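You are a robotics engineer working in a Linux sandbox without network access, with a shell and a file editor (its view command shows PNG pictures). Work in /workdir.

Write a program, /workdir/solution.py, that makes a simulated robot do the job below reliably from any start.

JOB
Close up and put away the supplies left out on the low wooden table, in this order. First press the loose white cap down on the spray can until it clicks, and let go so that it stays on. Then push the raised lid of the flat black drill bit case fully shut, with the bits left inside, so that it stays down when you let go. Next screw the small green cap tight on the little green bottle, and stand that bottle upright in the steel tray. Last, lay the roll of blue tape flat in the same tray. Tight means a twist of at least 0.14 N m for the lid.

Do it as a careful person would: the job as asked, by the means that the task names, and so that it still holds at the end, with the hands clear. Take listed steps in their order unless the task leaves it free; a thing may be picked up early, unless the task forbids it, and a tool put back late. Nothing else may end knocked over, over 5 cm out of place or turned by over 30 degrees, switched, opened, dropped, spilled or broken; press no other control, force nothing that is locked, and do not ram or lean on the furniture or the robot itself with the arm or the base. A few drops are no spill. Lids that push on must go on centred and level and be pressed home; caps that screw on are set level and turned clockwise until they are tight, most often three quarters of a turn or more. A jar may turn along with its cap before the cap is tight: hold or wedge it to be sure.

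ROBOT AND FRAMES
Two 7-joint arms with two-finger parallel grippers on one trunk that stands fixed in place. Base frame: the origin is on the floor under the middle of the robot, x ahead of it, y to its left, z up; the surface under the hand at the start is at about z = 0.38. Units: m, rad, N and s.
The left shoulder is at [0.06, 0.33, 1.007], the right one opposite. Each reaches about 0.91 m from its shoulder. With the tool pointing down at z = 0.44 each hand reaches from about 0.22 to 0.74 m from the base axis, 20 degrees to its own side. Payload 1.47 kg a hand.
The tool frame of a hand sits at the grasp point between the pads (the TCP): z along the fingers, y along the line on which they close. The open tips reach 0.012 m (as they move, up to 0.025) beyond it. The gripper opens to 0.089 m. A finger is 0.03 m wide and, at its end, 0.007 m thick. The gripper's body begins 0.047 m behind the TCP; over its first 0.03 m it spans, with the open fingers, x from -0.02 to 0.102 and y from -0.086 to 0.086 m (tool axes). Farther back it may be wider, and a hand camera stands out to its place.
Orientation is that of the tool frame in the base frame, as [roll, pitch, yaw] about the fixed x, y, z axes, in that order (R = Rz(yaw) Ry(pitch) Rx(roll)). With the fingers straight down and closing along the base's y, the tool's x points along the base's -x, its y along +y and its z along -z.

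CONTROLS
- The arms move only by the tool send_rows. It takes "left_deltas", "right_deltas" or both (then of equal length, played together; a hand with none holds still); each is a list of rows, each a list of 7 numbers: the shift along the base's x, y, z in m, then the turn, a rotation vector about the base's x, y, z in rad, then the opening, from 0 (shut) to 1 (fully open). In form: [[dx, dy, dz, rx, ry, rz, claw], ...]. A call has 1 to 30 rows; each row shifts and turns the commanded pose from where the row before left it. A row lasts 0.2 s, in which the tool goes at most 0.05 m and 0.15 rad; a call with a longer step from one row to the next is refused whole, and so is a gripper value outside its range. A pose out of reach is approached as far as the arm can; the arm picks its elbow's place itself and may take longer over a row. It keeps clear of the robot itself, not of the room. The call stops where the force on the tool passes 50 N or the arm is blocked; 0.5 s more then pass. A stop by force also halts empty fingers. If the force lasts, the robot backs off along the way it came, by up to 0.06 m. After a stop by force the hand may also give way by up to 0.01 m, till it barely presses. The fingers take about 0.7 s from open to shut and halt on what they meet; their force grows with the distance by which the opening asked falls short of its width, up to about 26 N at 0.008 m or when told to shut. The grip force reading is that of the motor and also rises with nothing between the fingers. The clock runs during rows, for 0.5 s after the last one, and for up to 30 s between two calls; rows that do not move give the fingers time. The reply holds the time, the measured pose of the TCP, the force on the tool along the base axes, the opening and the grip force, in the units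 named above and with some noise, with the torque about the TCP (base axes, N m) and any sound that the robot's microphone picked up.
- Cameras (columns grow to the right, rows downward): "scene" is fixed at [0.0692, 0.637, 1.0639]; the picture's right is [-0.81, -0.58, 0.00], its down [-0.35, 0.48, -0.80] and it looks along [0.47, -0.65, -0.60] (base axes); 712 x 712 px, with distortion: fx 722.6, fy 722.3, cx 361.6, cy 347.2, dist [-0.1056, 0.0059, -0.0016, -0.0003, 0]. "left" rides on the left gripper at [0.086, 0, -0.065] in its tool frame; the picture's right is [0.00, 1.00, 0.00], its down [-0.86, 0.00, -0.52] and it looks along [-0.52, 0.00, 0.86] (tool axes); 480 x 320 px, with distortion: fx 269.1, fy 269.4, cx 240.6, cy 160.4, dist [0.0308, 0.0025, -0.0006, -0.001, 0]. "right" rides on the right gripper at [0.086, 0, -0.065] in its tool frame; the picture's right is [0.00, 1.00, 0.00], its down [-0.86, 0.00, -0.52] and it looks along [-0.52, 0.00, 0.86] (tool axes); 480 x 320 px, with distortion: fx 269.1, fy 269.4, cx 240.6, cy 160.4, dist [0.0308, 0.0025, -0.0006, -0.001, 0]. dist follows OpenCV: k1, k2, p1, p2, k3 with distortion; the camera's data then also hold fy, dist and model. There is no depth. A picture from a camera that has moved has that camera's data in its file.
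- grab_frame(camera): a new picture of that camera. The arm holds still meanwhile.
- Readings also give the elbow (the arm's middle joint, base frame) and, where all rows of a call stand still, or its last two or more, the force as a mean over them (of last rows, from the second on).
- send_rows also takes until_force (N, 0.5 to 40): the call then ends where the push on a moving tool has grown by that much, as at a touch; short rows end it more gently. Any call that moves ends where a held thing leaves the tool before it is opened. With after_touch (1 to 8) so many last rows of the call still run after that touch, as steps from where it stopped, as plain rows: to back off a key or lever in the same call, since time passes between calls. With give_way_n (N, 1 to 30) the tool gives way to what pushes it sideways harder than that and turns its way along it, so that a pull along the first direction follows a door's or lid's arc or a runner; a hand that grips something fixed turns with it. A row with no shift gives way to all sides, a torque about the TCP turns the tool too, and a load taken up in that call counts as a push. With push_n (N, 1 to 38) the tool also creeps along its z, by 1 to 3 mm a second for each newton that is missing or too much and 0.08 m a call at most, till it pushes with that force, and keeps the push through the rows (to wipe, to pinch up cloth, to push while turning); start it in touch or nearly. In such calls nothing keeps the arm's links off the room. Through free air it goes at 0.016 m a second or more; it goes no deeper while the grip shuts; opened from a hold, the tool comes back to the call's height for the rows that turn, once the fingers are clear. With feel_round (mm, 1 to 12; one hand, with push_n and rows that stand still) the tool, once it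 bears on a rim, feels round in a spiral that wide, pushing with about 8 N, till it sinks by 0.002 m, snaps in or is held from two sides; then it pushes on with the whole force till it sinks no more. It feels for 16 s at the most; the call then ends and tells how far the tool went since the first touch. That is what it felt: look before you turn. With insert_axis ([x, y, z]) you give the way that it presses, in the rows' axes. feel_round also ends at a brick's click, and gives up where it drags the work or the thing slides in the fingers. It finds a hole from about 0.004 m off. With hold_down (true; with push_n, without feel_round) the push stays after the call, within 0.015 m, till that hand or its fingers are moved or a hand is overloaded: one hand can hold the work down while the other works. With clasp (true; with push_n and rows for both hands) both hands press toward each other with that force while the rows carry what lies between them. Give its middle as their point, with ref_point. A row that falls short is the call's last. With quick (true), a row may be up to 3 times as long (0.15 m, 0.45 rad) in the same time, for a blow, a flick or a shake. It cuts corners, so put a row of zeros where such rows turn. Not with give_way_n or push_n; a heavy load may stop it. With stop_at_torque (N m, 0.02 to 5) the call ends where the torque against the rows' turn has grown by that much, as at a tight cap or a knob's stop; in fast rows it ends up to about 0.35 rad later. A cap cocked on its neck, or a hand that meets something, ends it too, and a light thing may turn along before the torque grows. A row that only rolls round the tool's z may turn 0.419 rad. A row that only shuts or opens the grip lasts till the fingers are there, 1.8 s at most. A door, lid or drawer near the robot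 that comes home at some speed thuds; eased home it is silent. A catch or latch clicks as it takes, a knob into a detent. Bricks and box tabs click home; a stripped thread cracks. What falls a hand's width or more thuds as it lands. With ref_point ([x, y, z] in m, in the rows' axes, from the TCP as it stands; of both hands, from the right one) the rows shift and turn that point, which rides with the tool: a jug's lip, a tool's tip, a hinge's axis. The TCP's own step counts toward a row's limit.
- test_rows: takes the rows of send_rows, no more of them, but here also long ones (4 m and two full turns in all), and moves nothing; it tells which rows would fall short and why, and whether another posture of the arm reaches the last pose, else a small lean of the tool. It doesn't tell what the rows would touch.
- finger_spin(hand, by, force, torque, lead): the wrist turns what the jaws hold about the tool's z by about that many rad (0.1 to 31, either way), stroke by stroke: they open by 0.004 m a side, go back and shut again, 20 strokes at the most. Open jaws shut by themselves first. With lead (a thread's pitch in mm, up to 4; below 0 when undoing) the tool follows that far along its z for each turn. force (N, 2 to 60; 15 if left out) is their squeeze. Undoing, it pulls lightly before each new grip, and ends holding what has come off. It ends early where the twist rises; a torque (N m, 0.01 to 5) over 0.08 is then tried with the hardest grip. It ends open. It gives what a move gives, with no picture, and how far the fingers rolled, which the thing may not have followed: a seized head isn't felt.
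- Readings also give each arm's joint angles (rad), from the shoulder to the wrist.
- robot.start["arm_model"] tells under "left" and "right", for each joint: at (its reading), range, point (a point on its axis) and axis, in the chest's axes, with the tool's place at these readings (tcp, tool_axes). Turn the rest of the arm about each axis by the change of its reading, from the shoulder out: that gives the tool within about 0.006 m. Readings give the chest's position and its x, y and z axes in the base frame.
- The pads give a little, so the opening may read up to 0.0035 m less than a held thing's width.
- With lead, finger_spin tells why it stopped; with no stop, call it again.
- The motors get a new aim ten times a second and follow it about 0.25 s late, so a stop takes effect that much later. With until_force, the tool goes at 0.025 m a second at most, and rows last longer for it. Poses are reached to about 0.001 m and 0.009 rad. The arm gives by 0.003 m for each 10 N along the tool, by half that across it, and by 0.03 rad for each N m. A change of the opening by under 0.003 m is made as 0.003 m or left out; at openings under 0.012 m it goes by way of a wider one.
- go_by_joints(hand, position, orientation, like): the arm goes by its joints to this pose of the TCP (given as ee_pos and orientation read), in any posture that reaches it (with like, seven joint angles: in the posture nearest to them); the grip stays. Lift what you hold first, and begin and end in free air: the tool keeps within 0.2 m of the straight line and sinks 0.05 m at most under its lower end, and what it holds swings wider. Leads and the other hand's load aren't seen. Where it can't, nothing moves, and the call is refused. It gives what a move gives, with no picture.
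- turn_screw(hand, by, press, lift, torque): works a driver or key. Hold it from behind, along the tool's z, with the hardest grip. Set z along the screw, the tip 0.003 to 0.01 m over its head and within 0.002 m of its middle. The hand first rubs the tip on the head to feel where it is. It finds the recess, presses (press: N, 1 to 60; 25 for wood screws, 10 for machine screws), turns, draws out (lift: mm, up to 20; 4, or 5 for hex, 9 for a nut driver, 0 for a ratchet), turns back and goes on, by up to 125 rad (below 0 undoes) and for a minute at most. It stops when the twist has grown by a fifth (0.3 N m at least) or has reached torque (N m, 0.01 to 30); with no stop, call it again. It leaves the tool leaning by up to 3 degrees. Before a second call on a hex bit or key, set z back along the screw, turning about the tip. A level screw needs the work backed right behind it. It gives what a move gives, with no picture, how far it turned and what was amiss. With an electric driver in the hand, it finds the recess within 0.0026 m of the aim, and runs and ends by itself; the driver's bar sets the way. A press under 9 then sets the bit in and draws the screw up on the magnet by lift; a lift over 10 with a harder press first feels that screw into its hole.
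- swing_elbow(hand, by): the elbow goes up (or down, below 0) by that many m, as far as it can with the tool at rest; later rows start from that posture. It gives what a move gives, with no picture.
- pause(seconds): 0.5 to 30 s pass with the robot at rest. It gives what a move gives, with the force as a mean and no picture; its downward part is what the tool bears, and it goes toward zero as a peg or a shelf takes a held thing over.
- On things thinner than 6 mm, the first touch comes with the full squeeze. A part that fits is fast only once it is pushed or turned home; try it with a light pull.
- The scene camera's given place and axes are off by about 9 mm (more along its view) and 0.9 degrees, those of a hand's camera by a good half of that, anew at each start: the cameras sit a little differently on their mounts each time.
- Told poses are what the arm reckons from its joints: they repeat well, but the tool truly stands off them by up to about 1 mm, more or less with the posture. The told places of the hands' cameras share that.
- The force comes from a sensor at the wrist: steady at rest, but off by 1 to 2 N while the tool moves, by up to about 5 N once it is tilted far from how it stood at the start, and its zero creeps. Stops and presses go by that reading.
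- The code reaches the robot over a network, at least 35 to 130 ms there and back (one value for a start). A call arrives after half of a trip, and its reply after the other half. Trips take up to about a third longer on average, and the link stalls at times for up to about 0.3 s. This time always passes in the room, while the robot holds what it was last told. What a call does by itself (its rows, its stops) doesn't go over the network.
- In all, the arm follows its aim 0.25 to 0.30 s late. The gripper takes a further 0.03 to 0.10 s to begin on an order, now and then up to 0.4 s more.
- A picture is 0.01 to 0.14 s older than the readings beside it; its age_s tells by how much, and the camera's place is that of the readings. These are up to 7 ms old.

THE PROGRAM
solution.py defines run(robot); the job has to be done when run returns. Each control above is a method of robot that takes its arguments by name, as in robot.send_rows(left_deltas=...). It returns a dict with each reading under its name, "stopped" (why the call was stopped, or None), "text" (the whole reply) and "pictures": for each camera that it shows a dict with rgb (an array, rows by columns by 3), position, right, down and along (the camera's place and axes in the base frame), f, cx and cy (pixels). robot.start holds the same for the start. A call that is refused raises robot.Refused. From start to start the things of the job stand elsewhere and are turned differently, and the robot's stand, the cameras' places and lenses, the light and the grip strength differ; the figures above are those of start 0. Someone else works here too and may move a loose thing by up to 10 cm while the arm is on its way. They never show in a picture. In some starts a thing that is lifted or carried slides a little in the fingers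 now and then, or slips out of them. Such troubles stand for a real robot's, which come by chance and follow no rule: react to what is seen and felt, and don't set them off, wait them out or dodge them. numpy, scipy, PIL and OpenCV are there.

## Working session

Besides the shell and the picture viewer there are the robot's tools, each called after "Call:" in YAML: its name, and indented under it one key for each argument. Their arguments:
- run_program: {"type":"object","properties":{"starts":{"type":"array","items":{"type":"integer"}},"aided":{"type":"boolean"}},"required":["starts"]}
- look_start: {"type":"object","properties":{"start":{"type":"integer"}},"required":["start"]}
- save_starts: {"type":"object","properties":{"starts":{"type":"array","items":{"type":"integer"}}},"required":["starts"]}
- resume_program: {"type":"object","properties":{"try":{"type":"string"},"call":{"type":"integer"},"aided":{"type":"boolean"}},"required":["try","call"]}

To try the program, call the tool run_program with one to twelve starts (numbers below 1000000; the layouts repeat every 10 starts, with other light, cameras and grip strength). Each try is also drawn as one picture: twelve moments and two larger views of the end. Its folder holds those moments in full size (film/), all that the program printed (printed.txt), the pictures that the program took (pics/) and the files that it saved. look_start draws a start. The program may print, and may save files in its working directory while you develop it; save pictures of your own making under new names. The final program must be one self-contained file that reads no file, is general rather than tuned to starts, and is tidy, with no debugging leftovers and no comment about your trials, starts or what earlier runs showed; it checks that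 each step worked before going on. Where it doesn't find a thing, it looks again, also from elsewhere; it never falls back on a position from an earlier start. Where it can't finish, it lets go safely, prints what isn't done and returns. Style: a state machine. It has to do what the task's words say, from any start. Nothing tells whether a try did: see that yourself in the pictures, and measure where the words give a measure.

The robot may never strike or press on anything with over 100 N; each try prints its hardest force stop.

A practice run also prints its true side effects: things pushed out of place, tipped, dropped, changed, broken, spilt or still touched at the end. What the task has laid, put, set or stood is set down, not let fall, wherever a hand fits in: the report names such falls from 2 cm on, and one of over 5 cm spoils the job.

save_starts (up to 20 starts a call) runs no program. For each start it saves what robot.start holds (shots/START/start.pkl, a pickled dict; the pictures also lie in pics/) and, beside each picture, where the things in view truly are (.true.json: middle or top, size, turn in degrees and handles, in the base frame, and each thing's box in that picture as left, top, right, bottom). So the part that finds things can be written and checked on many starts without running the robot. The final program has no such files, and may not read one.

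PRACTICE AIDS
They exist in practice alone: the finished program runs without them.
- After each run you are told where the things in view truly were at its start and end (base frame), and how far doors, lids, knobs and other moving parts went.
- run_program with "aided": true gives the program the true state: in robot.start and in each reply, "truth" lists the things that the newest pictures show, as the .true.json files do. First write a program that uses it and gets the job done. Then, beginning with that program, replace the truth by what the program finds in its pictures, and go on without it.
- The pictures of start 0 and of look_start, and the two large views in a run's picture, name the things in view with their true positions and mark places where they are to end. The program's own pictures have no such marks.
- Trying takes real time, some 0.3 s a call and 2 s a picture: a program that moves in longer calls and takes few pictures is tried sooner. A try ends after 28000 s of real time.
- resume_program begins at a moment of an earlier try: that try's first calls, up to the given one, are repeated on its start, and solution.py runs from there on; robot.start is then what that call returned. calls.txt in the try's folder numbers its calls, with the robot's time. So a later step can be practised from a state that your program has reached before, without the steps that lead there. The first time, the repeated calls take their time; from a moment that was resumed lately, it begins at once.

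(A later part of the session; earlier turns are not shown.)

```bash
cd /workdir/dev; cat parts/c_motion.py
```

```text
# ---------------------------------------------------------------- room and reach

def hand_spheres(width):
    """The hand as spheres [x, y, z, radius] in its tool frame."""
    tip, pad = tip_length(width), width / 2
    half = [(x, pad + 0.0035, tip - z, 0.004) for x in (-0.011, 0, 0.011) for z in (0.004, 0.013, 0.022)]
    half += [(x, pad + 0.007, tip - z, 0.008) for x in (-0.007, 0.007) for z in (0.034, 0.047)]
    knuckle = 0.043 + 0.35 * width
    half += [(0, (pad + knuckle) / 2, tip - 0.056, 0.014), (0, knuckle, tip - 0.064, 0.015),
             (0, 0.036, -0.068, 0.023), (0, 0.022, -0.098, 0.036), (-0.039, 0.005, -0.093, 0.019)]
    middle = [(0, 0, -0.069, 0.023), (-0.039, 0, -0.108, 0.021), (0.095, 0, -0.078, 0.028),
              (0.06, 0, -0.105, 0.014)] + [(0, 0, -z, 0.048) for z in (0.14, 0.18, 0.22, 0.26)]
    half = np.array(half)
    return np.concatenate([half, half * [1, -1, 1, 1], middle])


def wrist_centre(side, poses):
    along = tool_axes(poses)[..., 2]
    on_axis = poses[..., :3] - 0.247 * along
    inward = SHOULDER[side] - on_axis
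    return on_axis + 0.076 * unit(inward - along * np.sum(inward * along, -1, keepdims=True))


def spheres_at(side, poses, width, load=None):
    """Middles and radii of the spheres that make up hand, load and wrist in these poses."""
    hand = np.concatenate([hand_spheres(width), load.spheres()]) if load else hand_spheres(width)
    wrist = wrist_centre(side, poses)
    bulge = wrist + 0.05 * heading(bearing(side, wrist) + OUTWARD[side] * np.pi / 2)
    points = poses[..., None, :3] + hand[:, :3] @ np.swapaxes(tool_axes(poses), -1, -2)
    return np.concatenate([points, np.stack([wrist, bulge], -2)], -2), np.append(hand[:, 3], [0.055, 0.05])


def bearing(side, points):
    """The heading from a shoulder to these points."""
    way = np.asarray(points)[..., :3] - SHOULDER[side]
    return np.arctan2(way[..., 1], way[..., 0])


def raised(side, x, y, tilt=0.0):
    """Poses high over the table, with the hand's camera turned toward the robot's middle."""
    point = np.stack(np.broadcast_arrays(x, y, 0.76 if tilt else 0.78), -1)
    return pose_of(point, bearing(side, point) + OUTWARD[side] * 0.55, tilt)


def reach_cost(side, poses):
    """Grows as the arm nears its full stretch; infinite beyond it or beyond the wrist's turn."""
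    spare = 0.642 - np.linalg.norm(wrist_centre(side, poses) - SHOULDER[side], axis=-1)
    twist = OUTWARD[side] * (poses[..., 3] - bearing(side, poses))
    cost = 0.012 / (np.clip(spare, 0, 0.07) + 0.006) + 0.8 * np.clip(-twist, 0, None)
    return np.where((spare > 0) & (twist > -0.65) & (twist < 6.0), cost, np.inf)


@dataclass
class Block:
    """An upright box with rounded corners; with a wall thickness, only its sides."""
    middle: np.ndarray
    half: tuple
    yaw: float = 0.0
    corner: float = 0.0
    wall: float = 0.0

    def distance(self, points):
        q = np.abs((points - self.middle) @ turned(self.yaw)) - self.half
        x, y, z = q[..., 0] + self.corner, q[..., 1] + self.corner, q[..., 2]
        side = np.hypot(np.maximum(x, 0), np.maximum(y, 0)) + np.minimum(np.maximum(x, y), 0) - self.corner
        if self.wall:
            side = np.abs(side + self.wall / 2) - self.wall / 2
        return np.hypot(np.maximum(side, 0), np.maximum(z, 0)) + np.minimum(np.maximum(side, z), 0)


def post(at, radius, height):
    return Block(at + UP * height / 2, (radius, radius, height / 2), corner=radius)


def blocks_of(thing):
    name, at = thing.name, thing.at
    if name == TRAY:
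        x, y, z = TRAY_RIM
        return [Block(at + UP * z / 2, (x, y, z / 2), thing.yaw, 0.02, x - TRAY_FLOOR[0])]
    if name == CASE:
        x, y, z = CASE_SIZE
        swing = -np.cos(thing.lid) * heading(thing.yaw) + np.sin(thing.lid) * UP
        hinge = at + x * heading(thing.yaw) + z * UP
        lid = [Block(hinge + swing * part, (0.007, y, 0.007), thing.yaw) for part in (0.015, 0.035, 0.055)]
        return [Block(at + UP * 0.013, (x, y, 0.013), thing.yaw)] + (lid if thing.lid > 0.2 else [])
    if name == BOTTLE:
        return [post(at, RADIUS[name], 0.095), post(at, RADIUS[GREEN_CAP], 0.134 if thing.closed else HEIGHT[name])]
    return [post(at, RADIUS[name], CAP_SEAT[CAN] + HEIGHT[WHITE_CAP] if thing.closed else HEIGHT[name])]


@dataclass
class Load:
    """A thing in a hand: the middle of its foot in the tool frame, and the tilt that keeps it upright."""
    name: str
    width: float
    foot: np.ndarray
    level: float
    closed: bool = False

    def held(self, arm):
        """The thing as that arm now holds it."""
        axis = arm.axes @ tool_axes(pose_of(UP, 0.0, self.level))[2]
        return Thing(self.name, arm.pose[:3] + arm.axes @ self.foot, axis=axis, closed=self.closed)

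    def spheres(self):
        rim = (RADIUS[self.name] - 0.003) * heading(np.arange(12) * np.pi / 6)
        levels = np.linspace(0.003, min(HEIGHT[self.name], 0.09) - 0.003, 3)
        points = np.concatenate([rim + UP * level for level in levels] + [[UP * levels[0]]])
        points = self.foot + points @ tool_axes(pose_of(UP, 0.0, self.level))
        return np.column_stack([points, np.full(len(points), 0.003)])

    def pose_at(self, point, yaw):
        """The hand's pose in which the thing stands upright on this point."""
        pose = pose_of(point, yaw, self.level)
        return moved(pose, -tool_axes(pose) @ self.foot)


def grasp_of(name, tilt):
    """How a thing comes to lie in a hand that takes it from above with this tilt."""
    height, depth = GRASP[name]
    width = 2 * NECK if name == BOTTLE else 2 * RADIUS[name]
    height = max(height, 0.003 + (tip_length(width) - depth) * np.cos(tilt) + 0.015 * abs(np.sin(tilt)))
    return Load(name, width, depth * UP - height * tool_axes(pose_of(UP, 0.0, tilt))[2], tilt)


class Room:
    """What is known to stand where, and how far a hand would keep from it."""

    def __init__(self):
        self.things = {}
        self.wall = None
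        self.bolts = []
        self.footprints = []
        self.parking = {}

    def blocks(self, skip=()):
        found = [Block(np.array([0.0, 0.0, 0.71]), (0.15, 0.46, 0.03))]
        if self.wall:
            yaw, offset = self.wall
            found.append(Block(heading(yaw) * (offset + 0.5), (0.5, 3.0, 3.0), yaw))
        for name, thing in self.things.items():
            if name not in skip:
                found += blocks_of(thing)
        if TRAY in self.things:
            tray = self.things[TRAY]
            found += [post(tray.at + turned(tray.yaw) @ bolt, 0.011, 0.02) for bolt in self.bolts]
        return found

    def gaps(self, side, poses, width, skip=(), load=None, more=()):
        """For each pose, the gap that hand, wrist and load leave to each block."""
        points, radii = spheres_at(side, poses, width, load)
        skip = (*skip, load.name) if load else skip
        return np.stack([(block.distance(points) - radii).min(-1) for block in [*self.blocks(skip), *more]], -1)

    def cost(self, side, paths, width, skip=(), load=None):
        """How cramped each path (an array of poses) is; infinite where it cannot be taken."""
        cost = reach_cost(side, paths).max(-1)
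        able = np.isfinite(cost)
        parked = [post(pose[:3] - 0.025 * heading(pose[3]) - 0.17 * UP, 0.095, 0.5)
                  for other, pose in self.parking.items() if other not in (side, *skip)]
        gaps = self.gaps(side, paths[able], width, skip, load, parked).min(-2)
        cramp = 0.02 / (np.clip(gaps, 0, 0.06) + 0.002) - 0.02 / 0.062
        cost[able] += np.where(gaps > 0.0005, cramp, np.inf).sum(-1)
        return cost

    def spots(self, spacing):
        """Places that are surely on the table: they lie between places where things have stood."""
        hull = cv2.convexHull(np.array(self.footprints, np.float32)[:, :2] * 1000)
        low, high = hull.min((0, 1)) / 1000, hull.max((0, 1)) / 1000
        places = grid(np.arange(low[0], high[0], spacing), np.arange(low[1], high[1], spacing), [TABLE])
        return places[[cv2.pointPolygonTest(hull, (x * 1000, y * 1000), False) >= 0 for x, y, _ in places]]

    def free_radius(self, places, skip=()):
        """How far the nearest thing is from each place on the table."""
        blocks = [Block(b.middle, b.half, b.yaw, b.corner) for b in self.blocks(skip)]
        return np.min([block.distance(places + UP * 0.01) for block in blocks], 0)

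    def over_tray(self, places, margin=0.0):
        tray = self.things[TRAY]
        return (np.abs((places - tray.at) @ turned(tray.yaw))[..., :2] < np.subtract(TRAY_FLOOR[:2], margin)).all(-1)

    def in_tray(self, name):
        return bool(self.over_tray(self.things[name].at, RADIUS[name] - 0.006))


def sampled(path, spacing=0.02):
    """Poses all along the straight legs of a path."""
    poses = [path[0]]
    for a, b in zip(path, path[1:]):
        steps = int(max(np.linalg.norm((b - a)[:3]), 0.12 * np.abs(b - a)[3:].max()) / spacing) + 1
        poses += list(np.linspace(a, b, steps + 1)[1:])
    return np.array(poses)


# ---------------------------------------------------------------- arms

LINK_RADIUS = 0.052


class Link:
    """The robot, with its latest readings."""

    def __init__(self, robot):
        self.robot = robot
        self.reply = robot.start

    def call(self, control, **arguments):
        try:
            self.reply = getattr(self.robot, control)(**arguments)
        except self.robot.Refused as refusal:
            raise Setback(f'{control} was refused: {refusal}') from refusal
        trace(self, control, arguments)  #DEV
        return self.reply

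    @property
    def snapped(self):
        """Whether the last call was heard to snap something home."""
        return any(word in self.reply['text'] for word in ('snap', 'click'))

    def fits(self, rows):
        """Whether the arms could follow these rows (by side) from where they are."""
        length = max(map(len, rows.values()))
        deltas = {f'{side}_deltas': own + [[0.0] * 6 + own[-1][6:]] * (length - len(own)) for side, own in rows.items()}
        try:
            text = self.robot.test_rows(**deltas)['text']
        except self.robot.Refused as refusal:
            print('      test refused', refusal)  #DEV
            return False
        if 'fall short' in text: print('      test:', text[:170].replace('\n', ' | '))  #DEV
        return 'fall short' not in text


def link_gap(own, others):
    return np.linalg.norm(own[..., None, :] - others, axis=-1).min((-1, -2)) - 2 * LINK_RADIUS


class Chain:
    """An arm's joints. Like the robot, it follows a path with the least motion of the joints."""

    def __init__(self, side, model, chest):
        self.side = side
        self.rest, self.limits = np.array(model['at']), np.array(model['range']).T
        self.points, self.axes = np.add(model['point'], chest), unit(np.array(model['axis']))
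        self.tcp, self.tool = np.add(model['tcp'], chest), np.array(model['tool_axes']).T

    def forward(self, joints):
        """The TCP, the tool's axes, and a point on each joint's axis with its direction."""
        turn, shift, points, axes = np.eye(3), np.zeros(3), [], []
        turns = Rotation.from_rotvec((joints - self.rest)[:, None] * self.axes).as_matrix()
        for point, axis, own in zip(self.points, self.axes, turns):
            points.append(turn @ point + shift)
            axes.append(turn @ axis)
            shift, turn = shift + turn @ (point - own @ point), turn @ own
        return turn @ self.tcp + shift, turn @ self.tool, np.array(points), np.array(axes)

    def links(self, joints):
        """Middles of the spheres that make up the arm; its elbow and its wrist bulge outward."""
        tcp, tool, points, axes = self.forward(joints)
        line = np.linspace(points[4] - axes[4] * ((points[4] - points[3]) @ axes[4]), points[4], 5)
        bulges = np.concatenate([np.outer([0.07, 0.06, 0.06, 0.04], axes[3]), np.outer([0.035, 0.06], axes[5])])
        outer = np.concatenate([points[3:4], line]) + OUTWARD[self.side] * bulges
        return np.concatenate([points[2:4], line, outer, tcp - np.outer([0.247, 0.17], tool[:, 2])])

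    def swung(self, joints, pose, third):
        """The joints at the same pose with the elbow swung round till the third joint reads so."""
        joints = joints.copy()
        for value in np.repeat(np.linspace(joints[2], third, 5), 4):
            joints[2] = value
            joints += np.clip(self.step(joints, pose, np.arange(7) != 2), -0.3, 0.3)
        return joints

    def straight(self, pose):
        """The joints at a raised pose with the elbow up and the wrist unwound."""
        out, ahead = OUTWARD[self.side], bearing(self.side, pose)
        return self.swung(np.array([-out * ahead - 0.3, 0.3, 0.5, 2.4, -0.1, 0.7, out * (pose[3] - ahead) - 3.0]), pose, 0.5)

    def margins(self, joints):
        return np.minimum(joints - self.limits[0], self.limits[1] - joints)

    def step(self, joints, pose, free=np.ones(7)):
        """The least change of the free joints that brings the tool toward a pose."""
        tcp, tool, points, axes = self.forward(joints)
        error = np.append(pose[:3] - tcp, 0.3 * Rotation.from_matrix(tool_axes(pose) @ tool.T).as_rotvec())
        jacobian = free[:, None] * np.hstack([np.cross(axes, tcp - points), 0.3 * axes])
        return jacobian @ np.linalg.solve(jacobian.T @ jacobian + 1e-4 * np.eye(6), error)

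    def follow(self, joints, poses, margin):
        """The joints at each pose of a path; None if one of them comes too near its end."""
        needed, trail = np.minimum(margin, self.margins(joints) - 0.02), [joints]
        for pose in poses:
            trail.append(trail[-1] + self.step(trail[-1], pose))
            if (self.margins(trail[-1]) < needed).any() or np.abs(trail[-1] - trail[-2]).max() > 0.6:
                return None
        return np.array(trail)


class Arm:
    """One arm. Rows count from the pose last commanded, so that pose is kept as `aim`."""

    def __init__(self, link, side):
        self.link, self.side = link, side
        self.width = FULL
        self.load = None
        self.aim, self.aim_axes = np.zeros(5), None
        self.chain = Chain(side, link.reply['arm_model'][side], link.reply['chest position'])
        self.aim_at_reading()
        self.home = raised(side, 0.42, self.pose[1], -0.2)

    def read(self, name):
        return np.array(self.link.reply[f'{self.side}_{name}'], float)

    @property
    def axes(self):
        return Rotation.from_euler('xyz', self.read('orientation')).as_matrix()

    @property
    def joints(self):
        return self.read('joint angles')

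    @property
    def pose(self):
        axes = self.axes
        yaw = self.aim[3] + wrap(np.arctan2(-axes[0, 1], axes[1, 1]) - self.aim[3])
        return pose_of(self.read('ee_pos'), yaw, np.arctan2(axes[:, 2] @ heading(yaw), -axes[2, 2]))

    @property
    def span(self):
        """The opening that the fingers have, or are about to have."""
        return self.load.width if self.load else self.width

    def aim_at_reading(self):
        self.aim, self.aim_axes = self.pose, self.axes

    def gap_to(self, other, poses):
        """How far this hand would be from the other hand in each of these poses."""
        points, radii = spheres_at(self.side, poses, self.span, self.load)
        others, other_radii = (part[:-2] for part in spheres_at(other.side, other.pose, other.read('opening')))
        return (np.linalg.norm(points[..., None, :] - others, axis=-1) - radii[:, None] - other_radii).min((-1, -2))

    def trail(self, joints, path, room, margin=0.08, gap=0.015):
        """The joints and links along a path, if the joints have room and the links keep clear of everything."""
        trail = self.chain.follow(joints, sampled(path, 0.01), margin)
        if trail is None:
            return None, None
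        links = np.array([self.chain.links(joints) for joints in trail[::3]])
        gaps = np.array([block.distance(links[:, :-2]).min(-1) - LINK_RADIUS for block in room.blocks()])
        return (trail, links) if (gaps.min(1) > np.minimum(gap, gaps[:, 0] - 0.003)).all() else (None, None)

    def take_up(self, pose, joints):
        """From close by, takes up a pose in the posture that these joints give."""
        if np.abs(joints - self.joints).max() > 0.2:
            print('    take up', self.joints, joints)  #DEV
            self.link.call('go_by_joints', hand=self.side, position=pose[:3].tolist(), like=joints.tolist(),
                           orientation=Rotation.from_matrix(tool_axes(pose)).as_euler('xyz').tolist())
            self.aim = pose
            self.aim_at_reading()
        self.go(pose)

    def straighten(self):
        self.take_up(self.home, self.chain.straight(self.home))

    def swing(self, third):
        pose = self.aim
        for value in np.linspace(self.joints[2], third, 3)[1:]:
            self.take_up(pose, self.chain.swung(self.joints, pose, value))

    def steps(self, path, step, turn):
        """A path cut into one pose for each row."""
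        poses = [self.aim]
        for goal in path:
            change = goal - poses[-1]
            count = int(max(np.linalg.norm(change[:3]) / step, np.hypot(*change[3:]) / turn)) + 1
            poses += list(np.linspace(poses[-1], goal, count + 1)[1:])
        return np.array(poses[1:])

    def rows(self, poses):
        shifts = np.diff(poses[:, :3], axis=0, prepend=[self.aim[:3]])
        axes = np.concatenate([[self.aim_axes], tool_axes(poses)])
        spins = Rotation.from_matrix(axes[1:] @ np.swapaxes(axes[:-1], 1, 2)).as_rotvec()
        return np.column_stack([shifts, spins, np.full(len(poses), self.width / FULL)]).tolist()

    def trial_rows(self, path):
        return self.rows(self.steps(path, 0.3, 1.2))

    def send(self, poses, **options):
        """Plays one row for each pose. Returns whether one of the options' stops ended them early."""
        for first in range(0, len(poses), 24):
            part = poses[first:first + 24]
            reply = self.link.call('send_rows', **{f'{self.side}_deltas': self.rows(part)}, **options)
            fell_short = 'out of reach' in reply['text']
            if reply['stopped'] and "row's line" in reply['stopped']:
                line = sampled([self.aim, *part], 0.0002)
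                self.aim = line[np.argmin(np.linalg.norm(line[:, :3] - self.read('ee_pos'), axis=1))]
                self.aim_axes = tool_axes(self.aim)
            elif reply['stopped'] or fell_short:
                self.aim_at_reading()
            else:
                self.aim, self.aim_axes = part[-1], tool_axes(part[-1])
            if self.load and self.read('opening') < 0.6 * self.load.width:
                name, self.load = self.load.name, None
                raise Setback(f'the {name} slipped from the fingers')
            if fell_short or reply['stopped'] and (not options or 'blocked' in reply['stopped']):
                raise Setback(f'the {self.side} arm did not get through: {reply["stopped"] or "out of reach"}')
            if reply['stopped']:
                return True
        return False

    def go(self, *path):
        """Moves along the legs of a path, coming to rest at each corner."""
        for goal in path:
            if np.abs(goal - self.aim).max() > 0.0002:
                self.send(self.steps([goal], 0.025 if self.load else 0.04, 0.115))

    def settle(self, goal):
        """Goes to a pose in free air and makes up for what the arm is off by."""
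        self.go(goal)
        if np.linalg.norm((goal - self.pose)[:3]) > 0.0015:
            self.aim = self.aim + 0.7 * (self.pose - self.aim) * [1, 1, 1, 0, 0]
            self.go(goal)

    def feel(self, *path, force=3.5):
        """Moves slowly along a path. Returns whether something was touched on the way."""
        return self.send(self.steps(path, 0.005, 0.1), until_force=force)

    def nudge(self, up=0.0, yaw=0.0, rows=1, **options):
        """Changes the commanded pose, whatever holds the tool back from it."""
        return self.send(np.linspace(self.aim, moved(self.aim, up=up, yaw=yaw), rows + 1)[1:], **options)

    def grip(self, width):
        self.load, self.width = None, float(min(width, FULL))
        self.nudge()
        return float(self.read('opening'))
```

```bash
cd /workdir/dev; sed -n 1,340p parts/d_job.py
```

```text
# ---------------------------------------------------------------- the job

TRAVEL = 0.64
TILTS = (0.0, 0.15, 0.3, 0.45, 0.6)
STROKE = 0.4
TIGHT = 0.22
ELBOW_UP, ELBOW_OUT = 0.2, 1.0


def yaws_of(side):
    return OUTWARD[side] * np.arange(-1.5, 5.4, 0.15)


def descent(poses, *heights):
    """Paths that come down on the poses from these heights above them."""
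    return np.stack([moved(poses, up=height) for height in heights], -2)


def hold_path(spot, yaw, tilt):
    """How a slanted hand comes down behind the bottle and in round its body."""
    grip = pose_of(spot + 0.068 * UP, yaw, tilt)
    grip = moved(grip, -0.012 * tool_axes(grip)[..., 2])
    back = -heading(grip[..., 3])
    return np.stack([moved(grip, 0.03 * back, 0.19, -0.6, -0.35), moved(grip, 0.03 * back, 0.14, 0.0, -0.25),
                     moved(grip, 0.03 * back, 0.08, 0.0, -0.15), moved(grip, 0.025 * back, 0.01), grip], -2)


def screw_path(spot, yaw):
    """How the other hand, facing the one that holds, comes down on the neck and makes a stroke."""
    seated = grasp_of(GREEN_CAP, 0.0).pose_at(spot + CAP_SEAT[BOTTLE] * UP, yaw + np.pi)
    return np.stack([moved(seated, up=0.05, yaw=STROKE), moved(seated, yaw=STROKE), seated,
                     moved(seated, yaw=-STROKE)], -2)


def aside_of(hold):
    """Where the screwing hand swings its elbow out of the way of the arm that holds, and back."""
    return pose_of(np.array([0.52, hold[-1, 1] + 0.2, TRAVEL + 0.01]), hold[-1, 3] + np.pi, 0.0)


class State(enum.Enum):
    SURVEY = enum.auto()
    FETCH_WHITE_CAP = enum.auto()
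    FIT_WHITE_CAP = enum.auto()
    PRESS_WHITE_CAP = enum.auto()
    SHUT_CASE = enum.auto()
    STAGE_BOTTLE = enum.auto()
    HOLD_BOTTLE = enum.auto()
    FETCH_GREEN_CAP = enum.auto()
    SEAT_GREEN_CAP = enum.auto()
    TIGHTEN = enum.auto()
    STOW_BOTTLE = enum.auto()
    STOW_TAPE = enum.auto()
    CHECK = enum.auto()
    RECOVER = enum.auto()
    GIVE_UP = enum.auto()
    END = enum.auto()


class Job:
    def __init__(self, robot):
        self.link = Link(robot)
        self.left, self.right = Arm(self.link, 'left'), Arm(self.link, 'right')
        self.arms = (self.left, self.right)
        self.room = Room()
        self.room.parking = {arm.side: arm.home for arm in self.arms}
        self.things = self.room.things
        self.sight = Sight(robot, self.room)
        self.hold = None
        self.clicked = self.tight = False
        self.screwed = 0.0
        self.setbacks = 0

    def run(self):
        state = State.SURVEY
        while state is not State.END:
            print(state.name.lower().replace('_', ' '))
            try:
                state = getattr(self, state.name.lower())()
            except Setback as setback:
                print(f'  setback: {setback}')
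                self.setbacks += 1
                state = State.RECOVER if self.setbacks <= 5 else State.GIVE_UP

    def open_steps(self):
        """The steps that are not done, in their order, each with the state that begins it."""
        def stowed(name):
            return name in self.things and TRAY in self.things and self.room.in_tray(name)

        def closed(name):
            return name in self.things and self.things[name].closed

        steps = [(closed(CAN), State.FETCH_WHITE_CAP, 'the white cap is not on the can'),
                 (self.clicked, State.PRESS_WHITE_CAP, 'the white cap is not pressed home'),
                 (closed(CASE), State.SHUT_CASE, 'the drill bit case is not shut'),
                 (closed(BOTTLE) and self.tight, State.STAGE_BOTTLE, 'the green cap is not tight on the bottle'),
                 (stowed(BOTTLE), State.STOW_BOTTLE, 'the bottle does not stand in the tray'),
                 (stowed(TAPE), State.STOW_TAPE, 'the tape does not lie in the tray')]
        return [(state, words) for done, state, words in steps if not done]

    def next_step(self):
        return next((state for state, _ in self.open_steps()), State.CHECK)

    # -------------------------------------------------- getting there

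    def other(self, arm):
        return self.right if arm is self.left else self.left

    def routes(self, arm, goal):
        """Clear ways to a pose, two at each height, the shortest first. Loads go low; empty hands go over everything."""
        start = arm.aim
        near = apart(start, goal) < 0.04 and abs(start[3] - goal[3]) < 0.4
        lowest = min(start[2], goal[2]) if arm.load or near else min(start[2], TRAVEL) if self.hold is not None else TRAVEL
        vias = [None, *grid(np.arange(0.34, 0.6, 0.06), np.arange(-0.36, 0.37, 0.06))]
        ways = []
        for height, via in itertools.product(np.arange(lowest, max(lowest, 0.72) + 0.01, 0.03), vias):
            way = [moved(pose, up=max(0.0, height - pose[2])) for pose in (start, goal)]
            if via is not None:
                share = apart(start, via) / (apart(start, via) + apart(via, goal) + 1e-9)
                way.insert(1, np.concatenate([via, (way[0] + share * (way[1] - way[0]))[2:]]))
            ways.append((sum(apart(a, b) for a, b in zip(way, way[1:])) + 3 * height + 0.03 * len(way), height, way + [goal]))
        found = collections.Counter()
        for _, height, way in sorted(ways, key=lambda item: item[0]):
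            poses = sampled([start] + way)
            if found[height] < 4 and np.isfinite(reach_cost(arm.side, poses[len(poses) // 10:])).all():
                gaps = self.room.gaps(arm.side, poses, arm.span, load=arm.load)
                gaps = np.column_stack([gaps, arm.gap_to(self.other(arm), poses)])
                needed = np.minimum(0.025, np.minimum(gaps[0], gaps[-1]) - 0.002)
                if (gaps.min(0) > needed).all() and gaps[-1, -1] > 0:
                    found[height] += 1
                    if found[height] in (1, 4):
                        yield way

    def can_return(self, arm, path):
        """Whether an arm can follow a path, clear of the other arm, and get back to its parking place unwound."""
        back = [moved(path[-1], up=max(0.0, TRAVEL - path[-1][2])), self.room.parking[arm.side]]
        if self.hold is not None:
            back = []
        trail, links = arm.trail(arm.joints, [arm.aim, *path, *back], self.room)
        if trail is None or abs(trail[-1, 4]) > 0.6 and self.hold is None:
            return False
        other = self.other(arm)
        gaps = link_gap(links, other.chain.links(other.joints))
        return gaps.min() > min(0.02, gaps[0] - 0.005)

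    def travel(self, arm, path):
        """Goes to the first pose of a path if the arm can also follow the rest. Returns whether it did."""
        for way in self.routes(arm, path[0]):
            whole = [*way, *path[1:]]
            if self.can_return(arm, whole) and self.link.fits({arm.side: arm.trial_rows(whole)}):
                arm.go(*way)
                return True
        return False

    def parking(self, arm):
        poses = raised(arm.side, 0.39, OUTWARD[arm.side] * np.arange(-0.1, 0.46, 0.02))
        roomy = self.room.gaps(arm.side, poses, FULL)[:, 1:].min(-1) > 0.06
        return poses[roomy & (OUTWARD[arm.side] * (poses[:, 1] - arm.home[1]) < 0.11)][-1]

    def park(self, arm):
        goal = self.room.parking[arm.side]
        if np.abs(arm.pose - goal).max() > 0.05 and not self.travel(arm, [goal]):
            arm.go(moved(arm.aim, up=max(0.0, 0.7 - arm.pose[2]), tilt=-arm.aim[4]))
            if not self.travel(arm, [goal]):
                raise Setback(f'the {arm.side} hand finds no way back')

    def make_way(self, arm):
        other = self.other(arm)
        if not other.load and not (self.hold is not None and other is self.right):
            self.park(other)

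    def travel_to_best(self, options, what):
        """Of the options (cost, arm, path), goes to the start of the best that the arm can follow."""
        failed = []
        for cost, arm, path in sorted((o for o in options if np.isfinite(o[0])), key=lambda o: o[0]):
            if any(arm is other and np.abs((path - tried) * [10, 10, 10, 1, 3]).max() < 0.4 for other, tried in failed):
                continue
            self.make_way(arm)
            print('    try', what, arm.side, 'cost %.2f' % cost, path[-1])  #DEV
            if self.travel(arm, path):
                return arm, path
            failed.append((arm, path))
            if len(failed) == 10:
                break
        raise Setback(f'no clear way to the {what}')

    def options(self, arm, paths, width, skip=(), extra=0.0, load=None):
        """The paths as options (cost, arm, path), the best first."""
        cost = self.room.cost(arm.side, paths, width, skip, load) + extra
        cost += 0.12 * np.abs(paths[:, 0, 3] - arm.pose[3]) + np.abs(paths[:, -1, 4])
        return [(cost[i], arm, paths[i]) for i in np.argsort(cost)]

    def approach(self, name, plan):
        """Brings a hand over a thing and looks at it there, starting anew if it is not where it was."""
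        for _ in range(4):
            if name not in self.things:
                self.search(name)
            was = self.things[name]
            arm, path = self.travel_to_best(plan(), name)
            if not self.sight.find(name, [self.sight.look(arm)]):
                self.search(name, arm)
                continue
            now = self.things[name]
            if apart(was.at, now.at) < 0.008 and abs(wrap(was.yaw - now.yaw)) < 0.1:
                return arm, moved(path, now.at - was.at)
            print('    MOVED', name, was.at, now.at)  #DEV
        raise Setback(f'the {name} does not stay put')

    def overlook(self, arm, point, twist, tilt):
        """Looks down from high over a place, with the wrist turned by so much."""
        offsets = np.arange(-0.16, 0.17, 0.04)
        spots = grid(point[0] + offsets, point[1] + offsets, [0.74])
        poses = pose_of(spots, bearing(arm.side, spots) + OUTWARD[arm.side] * twist, tilt)[:, None]
        self.travel_to_best(self.options(arm, poses, FULL, extra=15 * apart(spots, point)), 'view of the table')
        return self.sight.look(arm)

    def look_round(self):
        """Looks at the whole table with both hands, each from three sides, and finds everything on it."""
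        views = []
        for arm in self.arms:
            arm.go(pose_of(arm.home[:3], arm.aim[3] + bearing(arm.side, arm.home) - bearing(arm.side, arm.aim), 0.0))
            arm.straighten()
            views.append(self.sight.look(arm))
        self.sight.find_wall(views)
        self.room.parking = {arm.side: self.parking(arm) for arm in self.arms}
        for arm in self.arms:
            out = OUTWARD[arm.side]
            views.append(self.overlook(arm, (0.42 + out * 0.03, out * 0.08), 1.9, -0.3))
            views.append(self.overlook(arm, (0.52 + out * 0.03, out * 0.12), 3.6, -0.1))
            if self.travel(arm, [arm.home]):
                arm.straighten()
            self.park(arm)
        self.sight.survey(views)

    def search(self, name, arm=None):
        """Looks for a thing from higher up."""
        if arm:
            self.travel(arm, [moved(arm.aim, -0.05 * heading(arm.pose[3]), up=0.1)])
            if self.sight.find(name, [self.sight.look(arm)], anywhere=True):
                return
        raise Setback(f'the {name} is not to be seen')

    # -------------------------------------------------- taking and setting down

    def placings(self, arm, load, points, hover):
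        """Paths, at every yaw, on which a load is set on one of these points."""
        poses = load.pose_at(np.atleast_2d(points)[:, None], yaws_of(arm.side)).reshape(-1, 5)
        return descent(poses, hover, hover / 2, 0.015, 0.0)

    def take(self, name, onward, arms=None, tilts=TILTS):
        """Picks a thing up. `onward` gives the options for delivering a given load with a given arm."""
        def plan():
            options = []
            for arm, tilt in itertools.product(arms or self.arms, tilts):
                load = grasp_of(name, tilt)
                paths = self.placings(arm, load, self.things[name].at, 0.07)
                extra, _, delivery = onward(arm, load)[0]
                extra += (4 * tilt if HEIGHT[name] < 0.03 else 0.0) + 0.06 * np.abs(paths[:, 0, 3] - delivery[0, 3])
                extra += self.room.cost(arm.side, paths[:, -1:], load.width, [name]) / 2
                grasps = self.options(arm, paths, min(load.width + 0.024, FULL), [name], extra)
                cost, _, grasp = grasps[0]
                if np.isfinite(cost):
                    lifted = moved(grasp[-1], up=delivery[0, 2] - grasp[-1, 2])
                    trail, _ = arm.trail(arm.joints, [arm.aim, *grasp, lifted, *delivery], self.room, gap=0.02)
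                    print('      grasp', arm.side, tilt, 'cost %.2f' % cost, 'yaws', grasp[0, 3].round(2), delivery[0, 3].round(2), None if trail is None else (np.abs(trail[:, 5]).min().round(2), trail[-1].round(1)))  #DEV
                    options += [(cost + (4.0 if trail is None else max(abs(trail[-1, 4]) - 1.0, 0.0)), arm, path) for cost, _, path in grasps]
            return options

        for _ in range(3):
            for arm in arms or self.arms:
                if arm.width < FULL and self.hold is None or arm is self.left:
                    arm.width = FULL
            arm, path = self.approach(name, plan)
            load = grasp_of(name, path[-1, 4])
            arm.width = min(load.width + 0.024, FULL)
            arm.go(path[1] if name != WHITE_CAP else path[0])
            if not arm.feel(path[-1]):
                was = self.things[name]
                if self.sight.find(name, [self.sight.look(arm)]) and apart(was.at, self.things[name].at) < 0.006:
                    arm.settle(moved(path[-1], self.things[name].at - was.at))
                    width = arm.grip(0.0)
                    if -0.2 * load.width - 0.002 < width - load.width < 0.008:
                        arm.load = replace(load, width=width, closed=self.things.pop(name).closed)
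                        arm.go(moved(arm.aim, up=0.025))
                        return arm
                    arm.grip(load.width + 0.024)
            arm.go(path[0])
        raise Setback(f'the {name} cannot be gripped')

    def set_down(self, arm, point, yaw, opening=0.012):
        """Lowers the load on a point till it is borne, lets go and draws back. Returns whether it did."""
        load = arm.load
        goal = load.pose_at(point, yaw)
        above = moved(goal, up=max(arm.pose[2] - goal[2], 0.02))
        arm.settle(above)
        if not arm.feel(moved(goal, up=-0.008)) or arm.pose[2] - goal[2] > 0.005:
            print('    set-down height off', arm.pose[2] - goal[2])  #DEV
            arm.go(above)
            return False
        self.things[load.name] = Thing(load.name, np.array(point), closed=load.closed)
        arm.grip(load.width + opening)
        arm.go(moved(arm.aim, up=0.07))
        arm.grip(FULL)
        return True

    def table_options(self, arm, load, spots):
        return self.options(arm, self.placings(arm, load, spots, 0.03), load.width + 0.012, load=load)

    def set_on_table(self, arm, spots):
        name = arm.load.name
        for _ in range(3):
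            self.sight.inspect_load(arm, self.sight.look(arm))
            _, path = self.travel_to_best(self.table_options(arm, arm.load, spots), f'place for the {name}')
            spot = path[-1, :3] + tool_axes(path[-1]) @ arm.load.foot
            self.sight.inspect_load(arm, self.sight.look(arm))
            if self.set_down(arm, spot, path[-1, 3]):
                if not self.sight.find(name, [self.sight.look(arm)]):
                    raise Setback(f'the {name} does not stand where it was put')
                return
        raise Setback(f'the {name} cannot be set down')

    def shift(self, name, spots):
        """Moves a thing to one of these places on the table."""
        self.set_on_table(self.take(name, lambda arm, load: self.table_options(arm, load, spots)), spots)

    def free_spots(self, name, near, count=4):
        spots = self.room.spots(0.02)
        roomy = np.minimum(self.room.free_radius(spots, [name]) - RADIUS[name], 0.04)
        return spots[np.argsort(apart(spots, near) - 8 * roomy)[:count]]

    # -------------------------------------------------- states

    def survey(self):
        self.look_round()
        if ONLY_SURVEY: return State.END  #DEV
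        return self.next_step()

    def can_options(self, arm, load):
        paths = self.placings(arm, load, self.things[CAN].at + CAP_SEAT[CAN] * UP, 0.06)
```

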